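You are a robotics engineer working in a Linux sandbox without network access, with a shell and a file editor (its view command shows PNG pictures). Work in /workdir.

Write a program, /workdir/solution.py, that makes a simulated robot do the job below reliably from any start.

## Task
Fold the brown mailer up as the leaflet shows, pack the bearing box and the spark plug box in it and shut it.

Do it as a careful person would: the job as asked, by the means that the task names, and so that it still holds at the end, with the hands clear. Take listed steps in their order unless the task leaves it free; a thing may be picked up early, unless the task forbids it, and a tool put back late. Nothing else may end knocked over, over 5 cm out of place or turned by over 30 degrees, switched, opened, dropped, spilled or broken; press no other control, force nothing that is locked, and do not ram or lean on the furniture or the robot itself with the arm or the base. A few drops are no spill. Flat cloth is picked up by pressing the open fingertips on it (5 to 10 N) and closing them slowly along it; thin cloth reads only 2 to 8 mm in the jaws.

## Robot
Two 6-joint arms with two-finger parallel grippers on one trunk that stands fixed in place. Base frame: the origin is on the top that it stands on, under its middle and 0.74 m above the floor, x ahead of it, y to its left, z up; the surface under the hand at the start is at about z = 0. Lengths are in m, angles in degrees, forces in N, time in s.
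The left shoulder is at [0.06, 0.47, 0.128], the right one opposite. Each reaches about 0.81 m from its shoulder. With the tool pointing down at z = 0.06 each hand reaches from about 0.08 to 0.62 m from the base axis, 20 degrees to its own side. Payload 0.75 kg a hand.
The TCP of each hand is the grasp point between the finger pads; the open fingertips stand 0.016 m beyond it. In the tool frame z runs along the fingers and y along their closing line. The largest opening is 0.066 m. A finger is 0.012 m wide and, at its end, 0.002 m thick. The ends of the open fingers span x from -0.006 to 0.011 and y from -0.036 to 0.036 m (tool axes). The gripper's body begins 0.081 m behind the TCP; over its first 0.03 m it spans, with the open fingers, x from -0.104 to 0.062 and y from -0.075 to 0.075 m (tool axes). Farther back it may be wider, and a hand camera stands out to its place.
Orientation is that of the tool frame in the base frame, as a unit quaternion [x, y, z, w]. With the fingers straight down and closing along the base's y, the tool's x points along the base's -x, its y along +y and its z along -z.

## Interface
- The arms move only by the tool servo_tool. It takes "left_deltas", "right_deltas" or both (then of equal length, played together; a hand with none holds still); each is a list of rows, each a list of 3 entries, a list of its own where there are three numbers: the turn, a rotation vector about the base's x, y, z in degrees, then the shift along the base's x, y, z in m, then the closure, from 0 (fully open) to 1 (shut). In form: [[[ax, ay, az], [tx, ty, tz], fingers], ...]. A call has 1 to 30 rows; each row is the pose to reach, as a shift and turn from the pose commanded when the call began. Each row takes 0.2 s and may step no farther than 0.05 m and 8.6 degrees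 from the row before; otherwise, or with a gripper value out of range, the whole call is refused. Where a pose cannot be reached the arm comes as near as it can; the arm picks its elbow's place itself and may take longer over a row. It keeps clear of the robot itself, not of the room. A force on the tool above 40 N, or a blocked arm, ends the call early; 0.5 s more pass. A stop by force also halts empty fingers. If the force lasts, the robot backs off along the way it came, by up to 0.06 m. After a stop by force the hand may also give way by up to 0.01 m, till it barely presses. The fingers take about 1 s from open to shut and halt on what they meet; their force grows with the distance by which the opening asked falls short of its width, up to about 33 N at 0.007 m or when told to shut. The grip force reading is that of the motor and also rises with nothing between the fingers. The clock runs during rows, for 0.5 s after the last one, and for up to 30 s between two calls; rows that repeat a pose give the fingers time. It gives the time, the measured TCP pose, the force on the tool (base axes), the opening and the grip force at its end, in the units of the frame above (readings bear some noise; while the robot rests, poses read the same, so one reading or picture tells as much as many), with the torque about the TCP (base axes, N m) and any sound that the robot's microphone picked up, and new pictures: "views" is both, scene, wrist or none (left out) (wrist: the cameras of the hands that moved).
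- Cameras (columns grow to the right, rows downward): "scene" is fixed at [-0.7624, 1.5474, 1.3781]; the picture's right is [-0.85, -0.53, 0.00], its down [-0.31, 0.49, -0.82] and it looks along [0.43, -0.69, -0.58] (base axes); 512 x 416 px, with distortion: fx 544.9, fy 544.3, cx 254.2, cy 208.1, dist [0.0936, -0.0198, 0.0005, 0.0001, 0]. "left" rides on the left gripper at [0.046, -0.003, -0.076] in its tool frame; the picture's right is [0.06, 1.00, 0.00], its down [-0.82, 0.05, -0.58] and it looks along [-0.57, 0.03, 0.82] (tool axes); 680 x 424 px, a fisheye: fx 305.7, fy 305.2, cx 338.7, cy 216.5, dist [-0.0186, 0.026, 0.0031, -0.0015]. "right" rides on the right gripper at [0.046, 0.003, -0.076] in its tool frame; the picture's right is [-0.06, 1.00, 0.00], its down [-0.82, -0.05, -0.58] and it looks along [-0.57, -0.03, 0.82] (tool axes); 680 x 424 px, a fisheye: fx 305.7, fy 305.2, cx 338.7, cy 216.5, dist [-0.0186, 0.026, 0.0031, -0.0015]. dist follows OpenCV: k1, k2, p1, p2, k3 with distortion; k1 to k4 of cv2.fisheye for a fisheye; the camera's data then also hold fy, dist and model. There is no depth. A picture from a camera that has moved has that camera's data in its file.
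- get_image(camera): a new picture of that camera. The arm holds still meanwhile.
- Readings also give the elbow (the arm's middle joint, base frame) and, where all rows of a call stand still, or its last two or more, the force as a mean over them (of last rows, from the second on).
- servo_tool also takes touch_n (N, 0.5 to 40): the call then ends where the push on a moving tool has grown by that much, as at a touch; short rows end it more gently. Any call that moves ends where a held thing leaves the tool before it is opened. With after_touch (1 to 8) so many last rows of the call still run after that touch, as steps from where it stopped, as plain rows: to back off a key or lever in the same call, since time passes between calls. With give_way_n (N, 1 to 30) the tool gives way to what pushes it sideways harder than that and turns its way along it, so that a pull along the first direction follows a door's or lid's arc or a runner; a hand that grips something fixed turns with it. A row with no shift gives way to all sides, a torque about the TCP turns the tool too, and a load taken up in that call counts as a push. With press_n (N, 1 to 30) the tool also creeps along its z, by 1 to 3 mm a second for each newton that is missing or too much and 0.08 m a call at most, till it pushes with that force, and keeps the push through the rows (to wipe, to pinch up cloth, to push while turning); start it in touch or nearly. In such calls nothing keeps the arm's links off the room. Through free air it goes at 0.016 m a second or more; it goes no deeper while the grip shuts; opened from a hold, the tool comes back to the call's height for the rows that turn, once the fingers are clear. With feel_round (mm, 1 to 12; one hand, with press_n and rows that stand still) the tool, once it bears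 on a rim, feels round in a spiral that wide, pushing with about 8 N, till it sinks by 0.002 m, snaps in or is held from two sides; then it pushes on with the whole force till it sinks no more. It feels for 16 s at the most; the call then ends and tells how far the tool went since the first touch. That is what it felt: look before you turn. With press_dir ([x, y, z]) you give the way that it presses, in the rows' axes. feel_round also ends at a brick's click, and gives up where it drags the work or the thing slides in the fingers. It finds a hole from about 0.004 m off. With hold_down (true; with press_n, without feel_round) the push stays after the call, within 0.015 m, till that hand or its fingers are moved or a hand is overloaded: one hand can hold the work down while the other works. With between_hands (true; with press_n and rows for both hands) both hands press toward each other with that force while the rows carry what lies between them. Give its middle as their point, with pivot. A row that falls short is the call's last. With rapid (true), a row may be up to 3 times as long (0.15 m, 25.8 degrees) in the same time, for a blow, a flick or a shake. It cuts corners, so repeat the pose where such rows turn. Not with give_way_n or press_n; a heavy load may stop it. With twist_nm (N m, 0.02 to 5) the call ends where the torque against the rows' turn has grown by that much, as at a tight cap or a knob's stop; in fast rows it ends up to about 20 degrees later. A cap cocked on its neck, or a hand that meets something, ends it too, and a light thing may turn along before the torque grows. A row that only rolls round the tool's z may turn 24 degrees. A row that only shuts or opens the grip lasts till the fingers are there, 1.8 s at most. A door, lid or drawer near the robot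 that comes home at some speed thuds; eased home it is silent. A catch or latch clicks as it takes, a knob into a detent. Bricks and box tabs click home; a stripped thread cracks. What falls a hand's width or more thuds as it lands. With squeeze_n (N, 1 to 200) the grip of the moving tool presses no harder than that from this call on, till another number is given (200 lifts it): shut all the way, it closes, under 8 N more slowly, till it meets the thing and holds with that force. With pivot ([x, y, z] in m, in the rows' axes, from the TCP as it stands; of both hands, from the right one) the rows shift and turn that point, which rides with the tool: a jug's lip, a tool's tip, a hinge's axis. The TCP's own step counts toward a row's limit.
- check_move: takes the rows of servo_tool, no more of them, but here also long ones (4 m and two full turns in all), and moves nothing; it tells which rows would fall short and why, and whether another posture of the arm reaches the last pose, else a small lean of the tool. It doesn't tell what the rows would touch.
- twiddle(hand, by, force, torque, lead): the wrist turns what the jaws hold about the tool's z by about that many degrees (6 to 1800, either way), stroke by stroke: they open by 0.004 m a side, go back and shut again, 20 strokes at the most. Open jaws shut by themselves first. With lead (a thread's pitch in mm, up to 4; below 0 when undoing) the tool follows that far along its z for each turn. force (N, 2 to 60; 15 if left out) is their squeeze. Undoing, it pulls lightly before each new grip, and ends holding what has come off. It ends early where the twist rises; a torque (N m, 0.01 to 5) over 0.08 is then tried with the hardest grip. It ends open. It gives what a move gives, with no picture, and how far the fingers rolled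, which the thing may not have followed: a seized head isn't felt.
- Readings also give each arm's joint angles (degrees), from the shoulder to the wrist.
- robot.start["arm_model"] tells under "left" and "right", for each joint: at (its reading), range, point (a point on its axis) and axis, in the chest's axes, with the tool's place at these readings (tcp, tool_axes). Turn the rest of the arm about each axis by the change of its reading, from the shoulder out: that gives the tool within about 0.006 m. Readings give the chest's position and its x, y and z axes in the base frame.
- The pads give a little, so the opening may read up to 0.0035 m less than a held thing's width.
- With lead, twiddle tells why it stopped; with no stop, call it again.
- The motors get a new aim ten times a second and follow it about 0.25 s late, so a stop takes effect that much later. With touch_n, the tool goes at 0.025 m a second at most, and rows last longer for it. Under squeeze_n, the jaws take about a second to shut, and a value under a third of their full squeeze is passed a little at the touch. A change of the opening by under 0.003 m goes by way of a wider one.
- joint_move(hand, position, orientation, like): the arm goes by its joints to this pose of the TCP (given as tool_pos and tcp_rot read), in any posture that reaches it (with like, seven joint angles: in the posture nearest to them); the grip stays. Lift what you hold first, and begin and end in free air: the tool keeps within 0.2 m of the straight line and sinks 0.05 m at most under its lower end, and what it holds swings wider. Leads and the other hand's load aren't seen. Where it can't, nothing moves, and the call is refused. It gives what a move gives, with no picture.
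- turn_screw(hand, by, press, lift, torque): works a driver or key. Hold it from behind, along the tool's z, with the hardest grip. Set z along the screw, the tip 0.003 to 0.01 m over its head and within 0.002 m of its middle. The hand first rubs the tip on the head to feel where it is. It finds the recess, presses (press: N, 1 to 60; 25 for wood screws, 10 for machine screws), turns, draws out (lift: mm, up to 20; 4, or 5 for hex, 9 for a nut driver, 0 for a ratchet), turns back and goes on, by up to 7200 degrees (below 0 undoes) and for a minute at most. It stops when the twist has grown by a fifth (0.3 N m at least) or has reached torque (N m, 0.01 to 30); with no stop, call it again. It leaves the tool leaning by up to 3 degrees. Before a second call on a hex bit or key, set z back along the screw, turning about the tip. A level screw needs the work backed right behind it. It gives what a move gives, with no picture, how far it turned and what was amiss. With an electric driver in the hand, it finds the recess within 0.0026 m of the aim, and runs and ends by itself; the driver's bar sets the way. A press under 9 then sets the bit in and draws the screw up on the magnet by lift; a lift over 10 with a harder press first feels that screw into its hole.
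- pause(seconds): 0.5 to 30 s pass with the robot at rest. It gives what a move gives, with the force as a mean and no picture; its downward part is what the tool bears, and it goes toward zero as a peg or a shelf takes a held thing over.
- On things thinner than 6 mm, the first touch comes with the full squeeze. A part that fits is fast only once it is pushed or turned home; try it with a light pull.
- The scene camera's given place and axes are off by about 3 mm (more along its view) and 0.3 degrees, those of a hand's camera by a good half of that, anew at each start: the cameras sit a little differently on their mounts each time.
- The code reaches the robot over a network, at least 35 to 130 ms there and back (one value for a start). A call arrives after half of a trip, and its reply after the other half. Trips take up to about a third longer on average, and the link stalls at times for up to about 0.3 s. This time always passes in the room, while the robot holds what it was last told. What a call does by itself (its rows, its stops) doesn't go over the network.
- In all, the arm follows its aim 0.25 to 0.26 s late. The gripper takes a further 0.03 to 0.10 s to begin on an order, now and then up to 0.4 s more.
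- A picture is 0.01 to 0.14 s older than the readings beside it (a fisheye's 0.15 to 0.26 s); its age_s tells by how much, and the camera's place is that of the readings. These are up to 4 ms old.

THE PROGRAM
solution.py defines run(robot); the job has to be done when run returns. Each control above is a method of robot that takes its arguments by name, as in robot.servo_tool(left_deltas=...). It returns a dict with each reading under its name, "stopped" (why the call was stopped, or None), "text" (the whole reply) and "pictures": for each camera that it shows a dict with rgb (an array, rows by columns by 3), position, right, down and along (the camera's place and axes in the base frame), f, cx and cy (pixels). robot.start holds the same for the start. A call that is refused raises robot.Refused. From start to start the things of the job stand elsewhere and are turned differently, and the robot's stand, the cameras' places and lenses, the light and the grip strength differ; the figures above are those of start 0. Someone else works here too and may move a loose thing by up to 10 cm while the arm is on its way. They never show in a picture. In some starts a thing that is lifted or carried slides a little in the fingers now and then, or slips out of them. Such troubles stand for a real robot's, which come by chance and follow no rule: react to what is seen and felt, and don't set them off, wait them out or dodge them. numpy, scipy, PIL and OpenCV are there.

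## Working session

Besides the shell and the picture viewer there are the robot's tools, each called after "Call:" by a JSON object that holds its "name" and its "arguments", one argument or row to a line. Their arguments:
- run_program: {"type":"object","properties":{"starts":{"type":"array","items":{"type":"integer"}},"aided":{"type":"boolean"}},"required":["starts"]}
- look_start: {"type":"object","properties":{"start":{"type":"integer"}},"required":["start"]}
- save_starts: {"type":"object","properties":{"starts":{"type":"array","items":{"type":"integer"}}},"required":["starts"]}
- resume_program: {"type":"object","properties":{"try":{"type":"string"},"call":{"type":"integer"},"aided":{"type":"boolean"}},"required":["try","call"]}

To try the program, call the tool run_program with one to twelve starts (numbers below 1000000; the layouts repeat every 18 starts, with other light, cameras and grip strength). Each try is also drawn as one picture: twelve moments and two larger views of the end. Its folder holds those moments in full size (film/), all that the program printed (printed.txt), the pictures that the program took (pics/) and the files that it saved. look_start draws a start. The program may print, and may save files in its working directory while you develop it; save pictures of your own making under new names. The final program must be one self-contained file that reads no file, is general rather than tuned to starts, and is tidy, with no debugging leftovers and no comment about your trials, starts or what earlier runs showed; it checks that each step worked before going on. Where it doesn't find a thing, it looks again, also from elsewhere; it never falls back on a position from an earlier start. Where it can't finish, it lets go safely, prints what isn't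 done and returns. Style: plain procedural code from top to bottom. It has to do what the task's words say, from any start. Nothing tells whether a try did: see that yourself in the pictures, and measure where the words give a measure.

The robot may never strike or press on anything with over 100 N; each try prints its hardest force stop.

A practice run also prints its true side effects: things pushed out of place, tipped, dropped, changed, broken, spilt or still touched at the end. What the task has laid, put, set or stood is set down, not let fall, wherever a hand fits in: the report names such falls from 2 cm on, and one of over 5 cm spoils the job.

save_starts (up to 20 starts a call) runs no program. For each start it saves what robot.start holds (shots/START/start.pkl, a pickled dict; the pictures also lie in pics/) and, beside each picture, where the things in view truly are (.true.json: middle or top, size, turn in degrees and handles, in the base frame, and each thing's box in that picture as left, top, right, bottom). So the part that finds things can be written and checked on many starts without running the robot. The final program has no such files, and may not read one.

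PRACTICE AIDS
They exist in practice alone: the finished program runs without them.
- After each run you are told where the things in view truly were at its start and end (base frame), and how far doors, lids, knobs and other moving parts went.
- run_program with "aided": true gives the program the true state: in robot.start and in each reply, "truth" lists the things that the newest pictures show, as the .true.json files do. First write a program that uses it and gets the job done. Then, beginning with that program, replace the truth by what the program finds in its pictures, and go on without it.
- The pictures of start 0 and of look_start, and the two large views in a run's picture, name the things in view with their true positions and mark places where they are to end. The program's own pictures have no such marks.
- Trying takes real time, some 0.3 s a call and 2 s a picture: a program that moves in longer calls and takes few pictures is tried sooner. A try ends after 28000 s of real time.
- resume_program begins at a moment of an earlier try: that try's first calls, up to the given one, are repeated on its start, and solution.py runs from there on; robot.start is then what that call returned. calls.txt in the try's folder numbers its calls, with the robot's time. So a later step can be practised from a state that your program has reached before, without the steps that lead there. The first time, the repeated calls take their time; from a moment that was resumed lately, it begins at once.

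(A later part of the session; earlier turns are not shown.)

```bash
cd /workdir; ls; ls dev src; wc -l src/*.py dev/*.py; cat src/10_motion.py
```

```text
__pycache__
dev
pics
runs
shots
solution.py
src
start0
view
dev:
__pycache__
avg.png
b.sh
c.py
cal3.pkl
cam.py
devlib.py
dry.py
exp.py
fast.py
flat.py
k.py
kin.py
l.sh
main.py
mont.py
off.py
p.sh
shut_exp.py
side_exp.py
t1.py
t10.py
t11.py
t12.py
t13.py
t14.py
t15.py
t16.py
t17.py
t2.py
t3.py
t4.py
t5.py
t6.py
t7.py
t8.py
t9.py
viz.py

src:
10_motion.py
20_mailer.py
40_hands.py
50_job.py
  285 src/10_motion.py
   49 src/20_mailer.py
  126 src/40_hands.py
   58 src/50_job.py
    8 dev/c.py
   44 dev/cam.py
  143 dev/devlib.py
   41 dev/dry.py
   25 dev/exp.py
   54 dev/fast.py
   43 dev/flat.py
    9 dev/k.py
   16 dev/kin.py
   10 dev/main.py
   15 dev/mont.py
    6 dev/off.py
   65 dev/shut_exp.py
   49 dev/side_exp.py
   22 dev/t1.py
    8 dev/t10.py
   25 dev/t11.py
   19 dev/t12.py
   12 dev/t13.py
   19 dev/t14.py
   13 dev/t15.py
   11 dev/t16.py
   15 dev/t17.py
   29 dev/t2.py
   16 dev/t3.py
   13 dev/t4.py
   15 dev/t5.py
    5 dev/t6.py
   16 dev/t7.py
   21 dev/t8.py
    8 dev/t9.py
   78 dev/viz.py
 1391 total
import re

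import numpy as np
import cv2
from scipy.ndimage import map_coordinates
from scipy.spatial.transform import Rotation

HANDS = ("left", "right")
JOINTS = [0, 1, 3, 4, 5, 6]                    # the third listed joint is rigid
FRICTION = np.radians([0.1, 0.7, 0.52, 0.2, 0.26, 0.2])      # half width of each joint's dead band
SOFTNESS = np.radians([0.37, 0.33, 0.23, 0.65, 0.65, 0.65])    # how far each joint gives for 1 N m
SAG = 0.35                                     # the share of its weight that an arm leaves to its joints' springs
OPEN_WIDTH = 0.066
TIP = 0.016                                    # fingertips beyond the TCP
X, Y, Z = np.eye(3)

S = {}                                         # what is known of the robot and the mailer


class Failed(Exception):
    """A step of the job could not be done."""


# ---------------------------------------------------------------- geometry

def unit(v):
    v = np.asarray(v, float)
    return v / np.linalg.norm(v)


def turn(vector):
    return cv2.Rodrigues(np.asarray(vector, float))[0]


def turn_vector(R):
    return Rotation.from_matrix(R).as_rotvec()


def frame(R=np.eye(3), p=(0, 0, 0)):
    T = np.eye(4)
    T[:3, :3], T[:3, 3] = R, p
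    return T


def inverse(T):
    return frame(T[:3, :3].T, -T[:3, :3].T @ T[:3, 3])


def apply(T, points):
    return np.asarray(points, float) @ T[:3, :3].T + T[:3, 3]


def hinge(axis, point, angle):
    R = turn(np.asarray(axis) * angle)
    return frame(R, point - R @ point)


def nudge(six):
    return frame(turn(six[:3]), six[3:])


def blend(A, B, t):
    """The pose part of the way from A to B, with the fingertips on a straight line."""
    R = turn(turn_vector(B[:3, :3] @ A[:3, :3].T) * t) @ A[:3, :3]
    tip = (1 - t) * apply(A, Z * TIP) + t * apply(B, Z * TIP)
    return frame(R, tip - R @ Z * TIP)


# ---------------------------------------------------------------- the arms

def forward(arm, q):
    """The tool's pose at joint angles q, and the joints' points and axes."""
    T, points, axes = np.eye(4), [], []
    for axis, point, angle in zip(arm["axes"], arm["points"], q - arm["at"]):
        points.append(apply(T, point))
        axes.append(T[:3, :3] @ axis)
        T = T @ hinge(axis, point, angle)
    return T @ arm["tool"], np.array(points), np.array(axes)


def jacobian(T, points, axes):
    return np.vstack([np.cross(axes, T[:3, 3] - points).T, axes.T])


def weight_torques(T, points, axes):
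    torques = np.zeros(6)
    for mass, place, count in ((0.8, 0.33 * points[1] + 0.67 * points[2], 2),
                               (0.75, 0.45 * points[2] + 0.55 * points[4], 3), (0.8, apply(T, -0.11 * Z), 6)):
        torques[:count] += (np.cross(axes, place - points) @ Z)[:count] * -9.81 * mass
    return torques


def solve_joints(arm, goal, q, calm=0.0):
    """Joint angles near q for the pose goal, and by how much (m) they miss it.
    With calm, the tool leans a little off rather than spin the forearm where the wrist is straight."""
    weight, begin = np.array([1, 1, 1, 0.1, 0.1, 0.1]), q
    stay = np.diag([0, 0, 0, calm, 0, 0]) ** 2
    tip = frame(p=Z * TIP)
    for _ in range(40):
        T, points, axes = forward(arm, q)
        T = T @ tip
        error = np.r_[(goal @ tip)[:3, 3] - T[:3, 3], turn_vector(goal[:3, :3] @ T[:3, :3].T)] * weight
        J = jacobian(T, points, axes) * weight[:, None]
        step = np.linalg.solve(J.T @ J + stay + 1e-6 * np.eye(6), J.T @ error + stay @ (begin - q))
        if np.abs(step).max() < 2e-5:
            break
        q = np.clip(q + step * min(1, 0.3 / np.abs(step).max()), *arm["limits"])
    return q, max(np.linalg.norm(error[:3]), np.linalg.norm(error[3:]) / 4)


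def read_pose(reply, hand):
    return frame(Rotation.from_quat(reply[hand + "_tcp_rot"]).as_matrix(), reply[hand + "_tool_pos"])


def note_reading(reply):
    """Keep each arm's joint angles, and in free air the aim that they lag behind, which the force tells."""
    S["reply"] = reply
    for hand in HANDS:
        arm = S[hand]
        q = np.radians(reply[hand + "_joint angles"])[JOINTS]
        arm["q"] = q = (q + solve_joints(arm, read_pose(reply, hand), q)[0]) / 2
        T, points, axes = forward(arm, q)
        torques = np.cross(axes, points[4] - points) @ reply[hand + "_contact_force"]
        torques[3:] = axes[3:] @ reply[hand + "_wrist_torque"]
        if not arm["touching"] and (np.abs(SOFTNESS * torques)[1:3] < 1.6 * FRICTION[1:3]).all():
            arm["readings"] += 1
            seen = q - SOFTNESS * (torques + SAG * weight_torques(T, points, axes))
            arm["aim"] = arm["aim"] + (seen - arm["aim"]) / min(arm["readings"], 7)
        arm["opening"] = reply[hand + "_opening"]


def set_up_arms(robot):
    S["robot"] = robot
    chest = np.array(robot.start["chest position"])
    for hand in HANDS:
        model = robot.start["arm_model"][hand]
        tool = Rotation.from_matrix(np.array(model["tool_axes"]).T).as_matrix()
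        limits = np.radians(model["range"])[JOINTS]
        limits[1, 0] = np.radians(-30)          # farther back the elbow may meet a wall
        S[hand] = dict(at=np.radians(model["at"])[JOINTS], points=np.array(model["point"])[JOINTS] + chest,
                       axes=np.array([unit(model["axis"][j]) for j in JOINTS]),
                       tool=frame(tool, model["tcp"] + chest), limits=(limits[:, 0] + 0.02, limits[:, 1] - 0.02),
                       offset=np.zeros(6), asked=OPEN_WIDTH, touching=False, readings=0,
                       aim=np.radians(model["at"])[JOINTS])
    note_reading(robot.start)
    for hand in HANDS:
        start_afresh(hand)


def where(hand):
    """The tool's true pose: the read joint angles with their calibrated offsets."""
    arm = S[hand]
    return forward(arm, arm["q"] + arm["offset"])[0]


def start_afresh(hand):
    S[hand].update(goal=where(hand), force=np.zeros(3), wanted=S[hand]["q"], sprung=np.zeros(6))


def closure_for(opening):
    return float(np.clip(1 - opening / OPEN_WIDTH, 0, 1))


def plan_rows(hand, path):
    """Joint aims that bring the fingertips along a path of (pose, force that they exert).
    The aims lead by the joints' dead bands and by as much as the joints give under the force."""
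    arm = S[hand]
    q, sprung, lead, aims = arm["wanted"], arm["sprung"], np.zeros(6), []
    for pose, force, _ in path:
        before = q + sprung
        true_q, short = solve_joints(arm, pose, q + arm["offset"], calm=0.015)
        if short > 0.004:
            raise Failed(f"the {hand} hand cannot reach {pose[:3, 3].round(3)}")
        T, points, axes = forward(arm, true_q)
        sag = SOFTNESS * SAG * weight_torques(T, points, axes)
        q, sprung = true_q - arm["offset"], SOFTNESS * (np.cross(axes, apply(pose, Z * TIP) - points) @ force)
        pace = np.clip((q + sprung - before) / 0.0012, -1, 1)
        lead += np.abs(pace) * (np.sign(pace) * FRICTION - lead)
        aims.append(q + sprung - sag + lead)
    return aims + [aims[-1], aims[-1] - lead], dict(goal=pose, force=force, wanted=q, sprung=sprung)


def take_up_again(moved):
    """A stop makes both arms slack. Start from where they are, and let a hand that held the work press again."""
    holds = {hand: (S[hand]["goal"], S[hand]["force"]) for hand in HANDS if hand not in moved and S[hand]["force"].any()}
    for hand in HANDS:
        S[hand].update(aim=S[hand]["q"], readings=0)
        start_afresh(hand)
    for hand, hold in holds.items():
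        move(hand, hold)


def play(paths, carrying=False, rest=0, **options):
    """Play the path of each hand in paths, one row for each of its points.
    Card that slides out from between the fingers stops a call; unless a thing is carried, the path goes on."""
    plans = {hand: plan_rows(hand, path) for hand, path in paths.items()}
    count = max(len(aims) for aims, _ in plans.values()) + rest
    for part in np.array_split(np.arange(count), int(np.ceil(count / 30))):
        rows = {}
        for hand, (aims, _) in plans.items():
            arm, path = S[hand], paths[hand]
            begin = forward(arm, arm["aim"])[0]
            rows[hand + "_deltas"] = []
            for k in part:
                opening = path[min(k, len(path) - 1)][2]
                if abs(opening - arm["asked"]) > 0.0032 or k >= len(path) - 1:
                    arm["asked"] = opening
                T = forward(arm, aims[min(k, len(aims) - 1)])[0]
                rows[hand + "_deltas"].append([np.degrees(turn_vector(T[:3, :3] @ begin[:3, :3].T)).tolist(),
                                               (T[:3, 3] - begin[:3, 3]).tolist(), closure_for(arm["asked"])])
            arm["aim"] = aims[min(part[-1], len(aims) - 1)]
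            arm["touching"] = carrying or path[min(part[-1], len(path) - 1)][1].any()
        reply = S["robot"].servo_tool(**rows, **{"views": "none", **options})
        note_reading(reply)
        trouble = reply["stopped"] or next((f"{key}: {reply[key]}" for key in reply if "out of reach" in key), None)
        if trouble:
            take_up_again(paths)
            if "left the tool" not in trouble or carrying:
                raise Failed(trouble)
            done = part[0] + int(re.search(r"row (\d+)", trouble).group(1))
            remains = {hand: fill(hand, path[min(done, len(path) - 1):], 0.025) for hand, path in paths.items()}
            return play(remains, rest=rest, **options)
    for hand, (_, end) in plans.items():
        S[hand].update(end)


def fill(hand, stops, step, opening=None):
    """A path through stops, spaced by about step (m) or a matching turn.
    A stop is a pose, with the force that the fingertips exert there and the opening if these are given."""
    last, path = (S[hand]["goal"], S[hand]["force"], S[hand]["asked"] if opening is None else opening), []
    for stop in stops:
        stop = stop if isinstance(stop, tuple) else (stop, np.zeros(3))
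        stop = (*stop, last[2])[:3]
        shift = np.linalg.norm(apply(stop[0], Z * TIP) - apply(last[0], Z * TIP))
        angle = np.degrees(np.linalg.norm(turn_vector(stop[0][:3, :3] @ last[0][:3, :3].T)))
        count = int(max(shift / step, angle / min(6.0, 2 + 300 * step), np.linalg.norm(stop[1] - last[1]) / 3) + 0.999) or 1
        path += [(blend(last[0], stop[0], t), last[1] * (1 - t) + stop[1] * t, last[2] * (1 - t) + stop[2] * t)
                 for t in np.arange(1, count + 1) / count]
        last = stop
    return path


def move(hand, *stops, step=0.025, opening=None, **options):
    play({hand: fill(hand, stops, step, opening)}, **options)


def posture(hand, pose):
    """The true joint angles for a pose with the elbow and the wrist bent the usual way."""
    arm = S[hand]
    bearing = (pose[:3, 3] - arm["points"][0])[:2]
    home = (arm["tool"][:3, 3] - arm["points"][0])[:2]
    swing = (np.arctan2(*bearing[::-1]) - np.arctan2(*home[::-1])) * arm["axes"][0][2] + arm["at"][0]
    found = [solve_joints(arm, pose, np.array([swing, 0.3, 1.9, 0, 0.8, roll])) for roll in (0, -2.1, 2.1)]
    return min(found, key=lambda option: option[1] + 0.002 * (option[0][4] < 0) + 1e-4 * abs(option[0][3]))


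def travel(hand, pose, **options):
    """Go to a pose through free air with every joint turning evenly."""
    arm = S[hand]
    begin, (end, short) = arm["wanted"] + arm["offset"], posture(hand, pose)
    if short > 0.002:
        raise Failed(f"the {hand} hand cannot reach {pose[:3, 3].round(3)}")
    ways = np.linspace(begin, end, int(np.abs(end - begin).max() / 0.07) + 2)
    move(hand, *[forward(arm, q)[0] for q in ways[1:]], step=0.04, **options)


def miss(hand):
    """Where the fingertips are, from where they should be."""
    return apply(where(hand), Z * TIP) - apply(S[hand]["goal"], Z * TIP)


def settle(hand, within=0.0012):
    for _ in range(3):
        if np.linalg.norm(miss(hand)) < within:
            break
        S[hand]["wanted"] = S[hand]["q"]
        move(hand, S[hand]["goal"])


def tool_pose(point, along, camera_side, grasp=(0, 0, TIP)):
    """The tool pointing along, its camera toward camera_side, and its point grasp at point."""
    z = unit(along)
    x = unit(camera_side - z * np.dot(camera_side, z))
    R = np.column_stack([x, np.cross(z, x), z])
    return frame(R, point - R @ grasp)
```

```bash
cd /workdir; cat src/00*.py src/20_mailer.py src/40_hands.py src/50_job.py
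```

```text
# ---------------------------------------------------------------- the mailer's shape
# Mailer frame (mm): origin under the middle of the base, u (x) to its right, v (y) toward the lid.

CARD = 3.0
SIDE = {"left": -1, "right": 1}


def mirrored(half):
    return half + [(-u, v) for u, v in half[::-1] if u]


def list_panels():
    """name: (parent, a point on the crease, the way out from the crease, outline when flat)."""
    panels = {
        "base": (None, (0, 0), (1, 0), mirrored([(93.3, -56.5), (93.3, 56.5)])),
        "front wall": ("base", (0, -56.5), (0, -1),
                       mirrored([(0, -109.5), (7, -112.5), (10, -119.5), (90, -119.5), (90, -56.5)])),
        "back wall": ("base", (0, 56.5), (0, 1), mirrored([(90, 56.5), (90, 119.6)])),
        "lid": ("back wall", (0, 119.6), (0, 1), mirrored([(82.1, 119.6), (82.1, 229.2)])),
        "tuck flap": ("lid", (0, 229.2), (0, 1),
                      mirrored([(77.5, 229.2), (77.5, 266), (75, 276), (68, 283), (58, 285.8)]))}
    ear = [(90, 59.5), (142.5, 60), (142.5, 101), (115.5, 116), (90, 117.5)]
    wing = [(82.1, 121), (86, 121), (95, 124), (108, 133), (122, 149), (136.5, 171), (136.5, 203), (82.1, 222)]
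    inner = [(163.2, 54), (224.5, 51), (224.5, 41), (227, 39), (227, 21), (224.5, 19)]
    for side, s in SIDE.items():
        for name, parent, crease, outline in (
                ("front ear", "front wall", 90, [(u, -v) for u, v in ear]),
                ("back ear", "back wall", 90, ear),
                ("lid wing", "lid", 82.1, wing),
                ("outer wall", "base", 93.3, [(93.3, -58), (156.3, -58), (156.3, 58), (93.3, 58)]),
                ("wall top", side + " outer wall", 156.3, [(156.3, -55), (163.2, -54), (163.2, 54), (156.3, 55)]),
                ("inner wall", side + " wall top", 163.2, [(u, -v) for u, v in inner] + inner[::-1])):
            panels[side + " " + name] = (parent, (s * crease, 0), (s, 0), [(s * u, v) for u, v in outline][::s])
    return panels


PANELS = list_panels()


def panel_frames(angles):
    """For each panel, the move (mm) from its place in the flat blank to its place at these angles (degrees)."""
    frames = {}
    for name, (parent, point, out, _) in PANELS.items():
        axis = np.array([out[1], -out[0], 0.0])
        bend = hinge(axis, np.array([*point, CARD / 2]), np.radians(angles.get(name, 0)))
        frames[name] = frames[parent] @ bend if parent else np.eye(4)
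    return frames


# ---------------------------------------------------------------- moves about the mailer (mm, mailer frame)

def other(hand):
    return HANDS[hand == "left"]


def attitude(hand, outward, backward=0, camera=None):
    """A tool pointing down, its body leaning to the hand's own side and toward the lid (degrees).
    The camera is on the underside unless a direction is given."""
    s = SIDE[hand]
    along = unit([-s * np.tan(np.radians(outward)), -np.tan(np.radians(backward)), -1])
    return tool_pose(np.zeros(3), along, s * X if camera is None else np.asarray(camera, float))[:3, :3]


def pointing(right, back, camera):
    """A tool pointing down whose body leans to the mailer's right and back, its camera at a bearing from u (degrees)."""
    bearing = np.radians(camera)
    along = [-np.tan(np.radians(right)), -np.tan(np.radians(back)), -1]
    return tool_pose(np.zeros(3), along, np.array([np.cos(bearing), np.sin(bearing), 0]))[:3, :3]


def facing(out, lean, camera):
    """A tool pointing down whose body leans toward out and whose fingers close in the plane of the lean."""
    across = np.cross(Z, out)
    return tool_pose(np.zeros(3), -out * np.tan(np.radians(lean)) - Z, across * np.sign(across @ camera))[:3, :3]


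def tip_at(point, R, toward=-Z, opening=0.0, base=None):
    """The pose whose fingertips reach just to this point in the direction toward."""
    half = np.array([5.75, opening * 500 + 2, 0])
    middle = np.asarray(point, float) - toward * (np.abs(toward @ R) @ half)
    return (S["M"] if base is None else base) @ frame(R, (middle - R @ [2.75, 0, 1000 * TIP]) / 1000)


def backed(pose, by):
    return pose @ frame(p=-Z * by / 1000)


def raised(pose, by):
    return frame(p=Z * by / 1000) @ pose


def fingertips(hand):
    return 1000 * apply(inverse(S["M"]) @ where(hand), [0.00275, 0, TIP])


def arc(crease, out, up, radius, angle):
    """A point on the outer face of a flap that stands at this angle, and the way to push it on."""
    c, s = np.cos(np.radians(angle)), np.sin(np.radians(angle))
    push = up * c - out * s
    return np.asarray(crease, float) + radius * (out * c + up * s) - push * CARD / 2, push


def pushing(pose, force):
    """A stop at which the fingertips exert this force (N, mailer axes)."""
    return pose, S["M"][:3, :3] @ force


def finger_at(point, R, side, opening):
    """The pose that has the end of the finger on this side at the point."""
    end = [2.75, np.sign(side @ R[:, 1]) * (opening * 500 + 1), 1000 * TIP]
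    return S["M"] @ frame(R, (np.asarray(point, float) - R @ end) / 1000)


def sweep(crease, out, up, radius, first, last, R, force=0):
    stops = []
    for angle in np.linspace(first, last, int(abs(last - first) / 5) + 2):
        point, push = arc(crease, out, up, radius, angle)
        stops.append(pushing(tip_at(point, R, push), push * force))
    return stops


def hold_down(hand, u, v, R, force=20, opening=0.0):
    pose = tip_at((u, v, CARD), R, opening=opening)
    travel(hand, backed(pose, 100), opening=opening)
    move(hand, backed(pose, 8), step=0.015)
    move(hand, pose, pushing(pose, -Z * force), step=0.003)


def let_go(hand, by=90):
    pose = S[hand]["goal"]
    move(hand, pose, raised(pose, 8), step=0.004)
    move(hand, backed(raised(pose, 8), by), step=0.02)


def step_away(hand, way, by=40):
    move(hand, frame(p=S["M"][:3, :3] @ unit(way) * by / 1000) @ S[hand]["goal"], step=0.008)


def lift_edge(hand, flap, edge, out, R, angle, push=15, lift=4, follow=0.5):
    """Push a finger's pad against a flat flap's cut edge, bend the flap up by friction and ease it back."""
    def at(a, beyond, force):
        T = panel_frames({flap: a})[flap]
        turned = panel_frames({flap: follow * a})[flap][:3, :3] @ R
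        return pushing(finger_at(apply(T, [*edge, 0] + out * (beyond + 1)), turned, out, 0.03), T[:3, :3] @ force)

    beside = at(0, 8, -Z * 2)
    travel(hand, raised(beside[0], 70), opening=0.03)
    move(hand, raised(beside[0], 7), step=0.012)
    move(hand, beside, at(0, 0, -Z * 2 - out * 2), at(0, 0, -Z * 2 - out * push), step=0.002)
    S.get('watch',int)()
    stops = [at(a, 0, Z * lift * min(1, a / 16) - out * push) for a in np.linspace(0, angle, 9)]
    move(hand, *stops, step=0.003, rest=8)
    S.get('watch',int)()
    move(hand, at(0.7 * angle, 0, Z * lift / 2 - out * push), at(0.45 * angle, 0, -out * push / 2),
         at(0.45 * angle, 12, np.zeros(3)), step=0.004)


def hook_stop(flap, edge, out, R, angles, depth, force, opening=0.03):
    """The stop at which a finger reaches so deep under a flap's edge: on its pad, or with its end on the face."""
    T = panel_frames(angles)[flap]
    way, push = T[:3, :3] @ -out, T[:3, 2]
    if R[:, 2] @ push < 0:
        way = R[:, 2]
    return pushing(finger_at(apply(T, [*edge, 0]) + way * depth, R, out, opening), push * force)


def push_stops(flap, spot, R, states, force):
    """Stops for a fingertip that pushes on this spot of a flap's outer face through these states."""
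    stops = []
    for angles in states:
        T = panel_frames(angles)[flap]
        stops.append(pushing(tip_at(apply(T, [*spot, 0]), R, T[:3, 2]), T[:3, 2] * force))
    return stops


# ---------------------------------------------------------------- moving the flat blank

MIDDLE = np.array([0, 0.04, 0])
SIDE_SPOTS = [((-190, 0), (190, 0))]
DRAG_SPOTS = SIDE_SPOTS + [((s * u, v), (-s * 118, -85)) for s in (-1, 1) for u, v in ((118, 85), (108, 180), (40, 258))]
DRAG_SPOTS += [((s * 40, 258), (s * 45, -92)) for s in (-1, 1)]


def facing_away(x):
    """The mailer on the robot's middle line at x, with its lid away from the robot."""
    return frame(turn(-Z * np.pi / 2), (x, 0, 0))


def off_by(goal):
    return (np.linalg.norm(apply(goal, MIDDLE) - apply(S["M"], MIDDLE)),
            turn_vector(goal[:3, :3] @ S["M"][:3, :3].T)[2])


def may_press(hand, point):
    return -SIDE[hand] * point[1] > 0.08 and -0.02 < point[0] < 0.33 and np.hypot(*point[:2]) > 0.14


def slide_blank(goal, pairs):
    """One stroke toward goal, with a fingertip of each hand pressed on an outer panel."""
    distance, angle = off_by(goal)
    steps = [(t, 0) for t in np.linspace(0, 1, int(distance / 0.008) + 2)]
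    steps += [(1, t) for t in np.linspace(0, 1, int(abs(angle) / 0.04) + 2)]
    begin, end = apply(S["M"], MIDDLE), apply(goal, MIDDLE)
    way = []
    for shift, swing in steps:
        R = turn(Z * angle * swing * 1.1) @ S["M"][:3, :3]
        way.append(frame(R, begin + (end - begin) * shift * 1.1 - R @ MIDDLE))
    best = (0, None)
    for pair in pairs:
        spots = sorted((np.array([*spot, 0]) / 1000 for spot in pair), key=lambda spot: -apply(way[0], spot)[1])
        tracks = {hand: [apply(T, spot) for T in way] for hand, spot in zip(HANDS, spots)}
        fine = [all(may_press(hand, tracks[hand][k]) for hand in HANDS) for k in range(len(way))]
        best = max(best, ((fine + [False]).index(False), tracks), key=lambda option: option[0])
    count, tracks = best
    if count < 2:
        raise Failed("the blank lies where the hands cannot move it")

    def go(rows, height, step, force=0):
        paths = {}
        for hand in HANDS:
            R = attitude(hand, 20, 0, (SIDE[hand], -1, 0))
            poses = [tip_at(Z * height, R, base=frame(goal[:3, :3], tracks[hand][k])) for k in rows]
            paths[hand] = fill(hand, [(pose, -Z * force) for pose in poses], step, 0.0)
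        play(paths)

    go([0], 60, 0.025)
    go([0], 11, 0.012)
    go([0], CARD, 0.003, 6)
    go(range(count), CARD, 0.02, 6)
    go([count - 1], 15, 0.004)
    go([count - 1], 60, 0.02)cat: 'src/00*.py': No such file or directory
```

```bash
cd /workdir; cat dev/devlib.py dev/main.py dev/b.sh dev/l.sh dev/p.sh
```

```text
# ---------------------------------------------------------------- DEV
import pickle, os, sys, time
np.set_printoptions(suppress=True, linewidth=200, precision=1)
def log(*a):
    with open('log.txt','a') as f: print(*a,file=f)
def truth(reply=None):
    return {t['name'].replace('brown mailer ',''):t for t in (reply or S['reply']).get('truth',[])}
def short(n): return ''.join(w[0] for w in n.split()) if ' ' in n else n
def true_base(T=None):
    T=T or truth(); m=T['brown mailer']; return frame(turn(Z*np.radians(m['yaw'])),np.array(m['centre'])*[1,1,0])
def report(tag=''):
    T=truth(); m=T.get('brown mailer',{})
    log(f"{tag} n={S['robot']._calls} t={S['reply']['time']}",m.get('centre'),m.get('yaw'),m.get('tilt'),' '.join(f"{short(n)}={t['now']:.0f}" for n,t in sorted(T.items()) if 'now' in t and abs(t['now'])>1.5),'|',*[f"{h[0]}:{miss(h)*1000}" for h in HANDS],S['reply'].get('sound',''))
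class Counter:
    def __init__(s,r,n): s._r=r; s._calls=n; s.start=r.start; s.Refused=r.Refused
    def __getattr__(s,k):
        f=getattr(s._r,k)
        def g(**kw):
            out=f(**kw); s._calls+=1
            ALL.append((s._calls,k,kw,{'aims':{h:S[h]['aim'].copy() for h in HANDS},**{a:b for a,b in out.items() if a not in('pictures','truth')}}))
            if k=='servo_tool': TRACE.append((s._calls,out))
            if 'truth' in out: S['truth']=out['truth']
            SOUND.extend(f'{k}:{v}' for k,v in out.items() if 'sound' in k or 'heard' in k)
            return out
        return g
def checkpoint(name):
    d={k:v for k,v in S.items() if k not in('robot','reply')}; d['calls']=S['robot']._calls
    pickle.dump(d,open(f'ck_{name}.pkl','wb')); log('checkpoint',name,'call',d['calls'],os.getcwd())
def restore(robot,run,name,fresh=False):
    d=pickle.load(open(f'/workdir/runs/{run}/ck_{name}.pkl','rb')); S.update(d); S['robot']=Counter(robot,d['calls']); S['reply']=robot.start
    for h in HANDS: S[h].setdefault('asked',OPEN_WIDTH*(1-S[h].get('closure',0))); S[h].setdefault('touching',False); S[h].setdefault('readings',1); S[h].setdefault('force',np.zeros(3)); S[h].setdefault('sprung',np.zeros(6))
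    if fresh:
        for h in HANDS: S[h]['readings']=0
    note_reading(S['robot'].pause(seconds=0.5))
    for h in HANDS:
        if 'wanted' not in S[h]: start_afresh(h)
def mm(*p): return np.array(p,float)/1000
def lean(deg,toward):
    a=np.radians(deg); return unit(toward)*np.sin(a)-Z*np.cos(a)
def P(p,along,cam,grasp=(0,0,TIP)): return S['M']@tool_pose(mm(*p),along,np.array(cam,float),grasp)
def snap(*c):
    for n in c or ('scene',): S['robot'].get_image(camera=n)
def park(hand):
    s=1 if hand=='left' else -1
    up=S[hand]['goal'].copy(); up[2,3]=max(up[2,3],0.14)
    move(hand,up); travel(hand,tool_pose(np.array([0.22,s*0.27,0.15]),[0,-s*0.2,-1],np.array([-1.,s,0])))
def wait(t): note_reading(S['robot'].pause(seconds=t))
def low_tip(along,cam,opening):
    T=tool_pose(np.zeros(3),along,np.array(cam,float)); s=-np.sign(T[2,1])
    return (0.0025,s*(opening/2+0.0005),TIP)
def true_angles():
    A=S.setdefault('tang',{})
    for t in S.get('truth',[]):
        if 'now' in t: A[t['name'].replace('brown mailer ','')]=t['now']
    return A
def keep(tag):
    "record state for later drawing"
    K=S.setdefault('_keep',[]) if False else KEEP
    K.append(dict(tag=tag,M=S['M'].copy(),ang=dict(true_angles()),arms={h:dict(S[h]) for h in HANDS})); pickle.dump(K,open('keep.pkl','wb'))
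KEEP=[]
def look_truth(tag='',cams=('scene','left','right')):
    T={}
    for c in cams: T.update(truth(S['robot'].get_image(camera=c))); true_angles()
    if 'brown mailer' in T:
        m=T['brown mailer']; S['M']=true_base(T)
    m=T.get('brown mailer',{})
    log(f"{tag} n={S['robot']._calls} t={S['reply']['time']}",m.get('centre'),m.get('yaw'),m.get('tilt'),' '.join(f"{short(n)}={t['now']:.0f}" for n,t in sorted(T.items()) if 'now' in t and abs(t['now'])>1.5),'|',*[f"{h[0]}:{miss(h)*1000}" for h in HANDS],*SOUND); SOUND.clear(); keep(tag)
SOUND=[]
TRACE=[]
def trace(n=20,hands=HANDS):
    for c,r in TRACE[-n:]:
        o=[]
        for h in hands:
            T=forward(S[h],np.radians(r[h+'_joint angles'])[JOINTS]+S[h]['offset'])[0]; o+=[1000*apply(inverse(S['M'])@T,[0.00275,0,TIP]),np.round(r[h+'_contact_force']).astype(int)]
        log('  ',c,*o)
ALL=[]
def watcher(hand,name):
    def w():
        T=truth(S['robot'].get_image(camera=hand)); true_angles(); r=S['reply']
        log('    ',fingertips(hand),r[hand+'_contact_force'],[T.get(n,{}).get('now') for n in name.split(',')],T.get('brown mailer',{}).get('centre'),T.get('brown mailer',{}).get('yaw'))
    return w
def place(x,y,pairs=None):
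    goal=facing_away(x); goal[1,3]=y
    for k in range(4):
        d,a=off_by(goal)
        if d<0.008 and abs(a)<0.04: break
        slide_blank(goal,pairs or SIDE_SPOTS); look_truth('slid')
def rowwise(hand,*stops,step=0.002,name=None):
    "one row a call, logging"
    aims,end=plan_rows(hand,fill(hand,stops,step)); arm=S[hand]
    for a in aims:
        b=forward(arm,arm['aim'])[0]; T=forward(arm,a)[0]; arm['aim']=a; arm['touching']=True
        r=S['robot'].servo_tool(**{hand+'_deltas':[[np.degrees(turn_vector(T[:3,:3]@b[:3,:3].T)).tolist(),(T[:3,3]-b[:3,3]).tolist(),closure_for(arm['asked'])]]},views='none'); note_reading(r)
        log('   ',fingertips(hand),*[S['M'][:3,:3].T@r[h+'_contact_force'] for h in (hand,other(hand))],np.degrees(a-arm['q']).round(2),r['stopped'] or '')
        if r['stopped']: raise Failed(r['stopped'])
    arm.update(end)

def mpoint(hand,out,back,camera):
    return pointing(out,back,camera) if hand=='right' else pointing(-out,back,180-camera)
def pitched(hand,lean,front):
    "fingers closing in the u-z plane, camera toward the lid, leaning out and to the front"
    return facing(SIDE[hand]*X,lean,Y)@turn(Y*np.radians(front))
def side_angles(hand,o,t,i): return {f'{hand} outer wall':o,f'{hand} wall top':t,f'{hand} inner wall':i}
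def side_stop(hand,o,al,R,opening,f,d=42,v=-8,t=10):
    s=SIDE[hand]; T=panel_frames(side_angles(hand,o,t,al-t))[f'{hand} inner wall']
    return (*pushing(finger_at(apply(T,[s*(163.2+d),v,-1]),R,-s*X,opening),T[:3,2]*f),opening)
def pinch_stop(hand,lean,opening,z=28,v=-8,front=15,u=96,f=(0,0,0)):
    s=SIDE[hand]; return (*pushing(finger_at([s*u,v,z],pitched(hand,lean,front),s*X,opening),np.array(f)*[s,1,1]),opening)
DRY=False
def expect(*ignore,**kw):
    S['ignore']=ignore
    if DRY: S['tang'].update({k.replace('_',' '):v for k,v in kw.items()})
def ready(hand): return tool_pose(np.array([0.22,-SIDE[hand]*0.27,0.15]),[0,SIDE[hand]*0.2,-1],np.array([-1.,-SIDE[hand],0]))
def park(hand): travel(hand,ready(hand))
def tabpos(hand):
    A=true_angles(); T=panel_frames(A)[f'{hand} inner wall']; p=apply(T,[SIDE[hand]*227,0,1.5]); return np.round([abs(p[0]),p[2]],2).tolist()
def sidelog(h,t=''):
    S['robot'].get_image(camera=h); A=true_angles(); r=S['reply']; m=truth({'truth':S['truth']}).get('brown mailer',{})
    log(t,'tip',fingertips(h),'F',(S['M'][:3,:3].T@r[h+'_contact_force']).round(),[A.get(f'{h} {n}') for n in('outer wall','wall top','inner wall')],'tab',tabpos(h),'op',round(r[h+'_opening']*1000,1),r[h+'_finger_force'],m.get('centre'),m.get('yaw'),*SOUND); SOUND.clear()
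def attempt(f,*a,**k):
    try: f(*a,**k)
    except Failed as e: log('   FAILED',e)
def hold_wall(h,z=44,v=-25,f=10,front=16):
    def K(z,f=0): return pinch_stop(h,0,0.0095,z=z,v=v,front=front,u=94.8,f=(0,0,-f))[:2]
    travel(h,K(120)[0],opening=0.04); move(h,K(z),step=0.012); settle(h)
    move(h,K(z),opening=0,rest=4,squeeze_n=200); move(h,K(z,f),step=0.003)
def release_wall(h):
    P=S[h]['goal']; move(h,P,rest=1); move(h,P,opening=0.035,rest=4); move(h,raised(P,75),step=0.015)
def refresh(h,asked):
    S[h].update(asked=asked,touching=False,readings=0); wait(0.5); start_afresh(h)
def on_panel(name,angles,point,along,camera):
    T=panel_frames(angles)[name]; R=T[:3,:3]@tool_pose(np.zeros(3),along,np.array(camera,float))[:3,:3]
    return S['M']@frame(R,(apply(T,point)-R@[2.75,0,1000*TIP])/1000)
def tuck_pose(h,A,a,u,beta,cam,d=18):
    s=SIDE[h]; b=np.radians(beta)
    return on_panel('tuck flap',{**A,'tuck flap':a},(s*u,229.2+d,1.5),[-s*np.sin(b),-np.cos(b),0],[s*cam,0,0])
def wing_pose(h,A,a,R,op,spot=(116,165),off=0):
    s=SIDE[h]; n=f'{h} lid wing'; T=panel_frames({**A,n:a})[n]
    return finger_at(apply(T,[s*spot[0],spot[1],-off-3]),R,-Y,op)
def wing_grasp(h,A,a,beta,cam,spot=(112,183)):
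    s=SIDE[h]; b=np.radians(beta); n=f'{h} lid wing'
    return on_panel(n,{**A,n:a},(s*spot[0],spot[1],1.5),[-s*np.sin(b),-np.cos(b),0],[s*cam,0,0])

_run=run
def run(robot):
    import traceback
    try: _run(robot)
    except Exception:
        log(''.join(l for l in traceback.format_exc().splitlines(True) if not l.strip().startswith(('~','^')))[-900:])
        try: look_truth('crash')
        except Exception: pass
    pickle.dump((ALL,{h:S[h] for h in HANDS}),open('all.pkl','wb'))
#!/bin/bash
cd /workdir; cat src/*.py dev/devlib.py ${1:-dev/exp.py} dev/main.py > solution.py; python3 -m py_compile solution.py
#!/bin/bash
cd /workdir; d=runs/$(ls runs | tail -1); echo $d; tail -${1:-60} $d/log.txt | cut -c1-260
#!/bin/bash
# last N pictures of the last run
cd /workdir; d=runs/$(ls runs | tail -1); python3 dev/mont.py view/a.png ${2:-2} ${3:-1} $(ls $d/pics/*${4}.png | tail -${1:-4})
```

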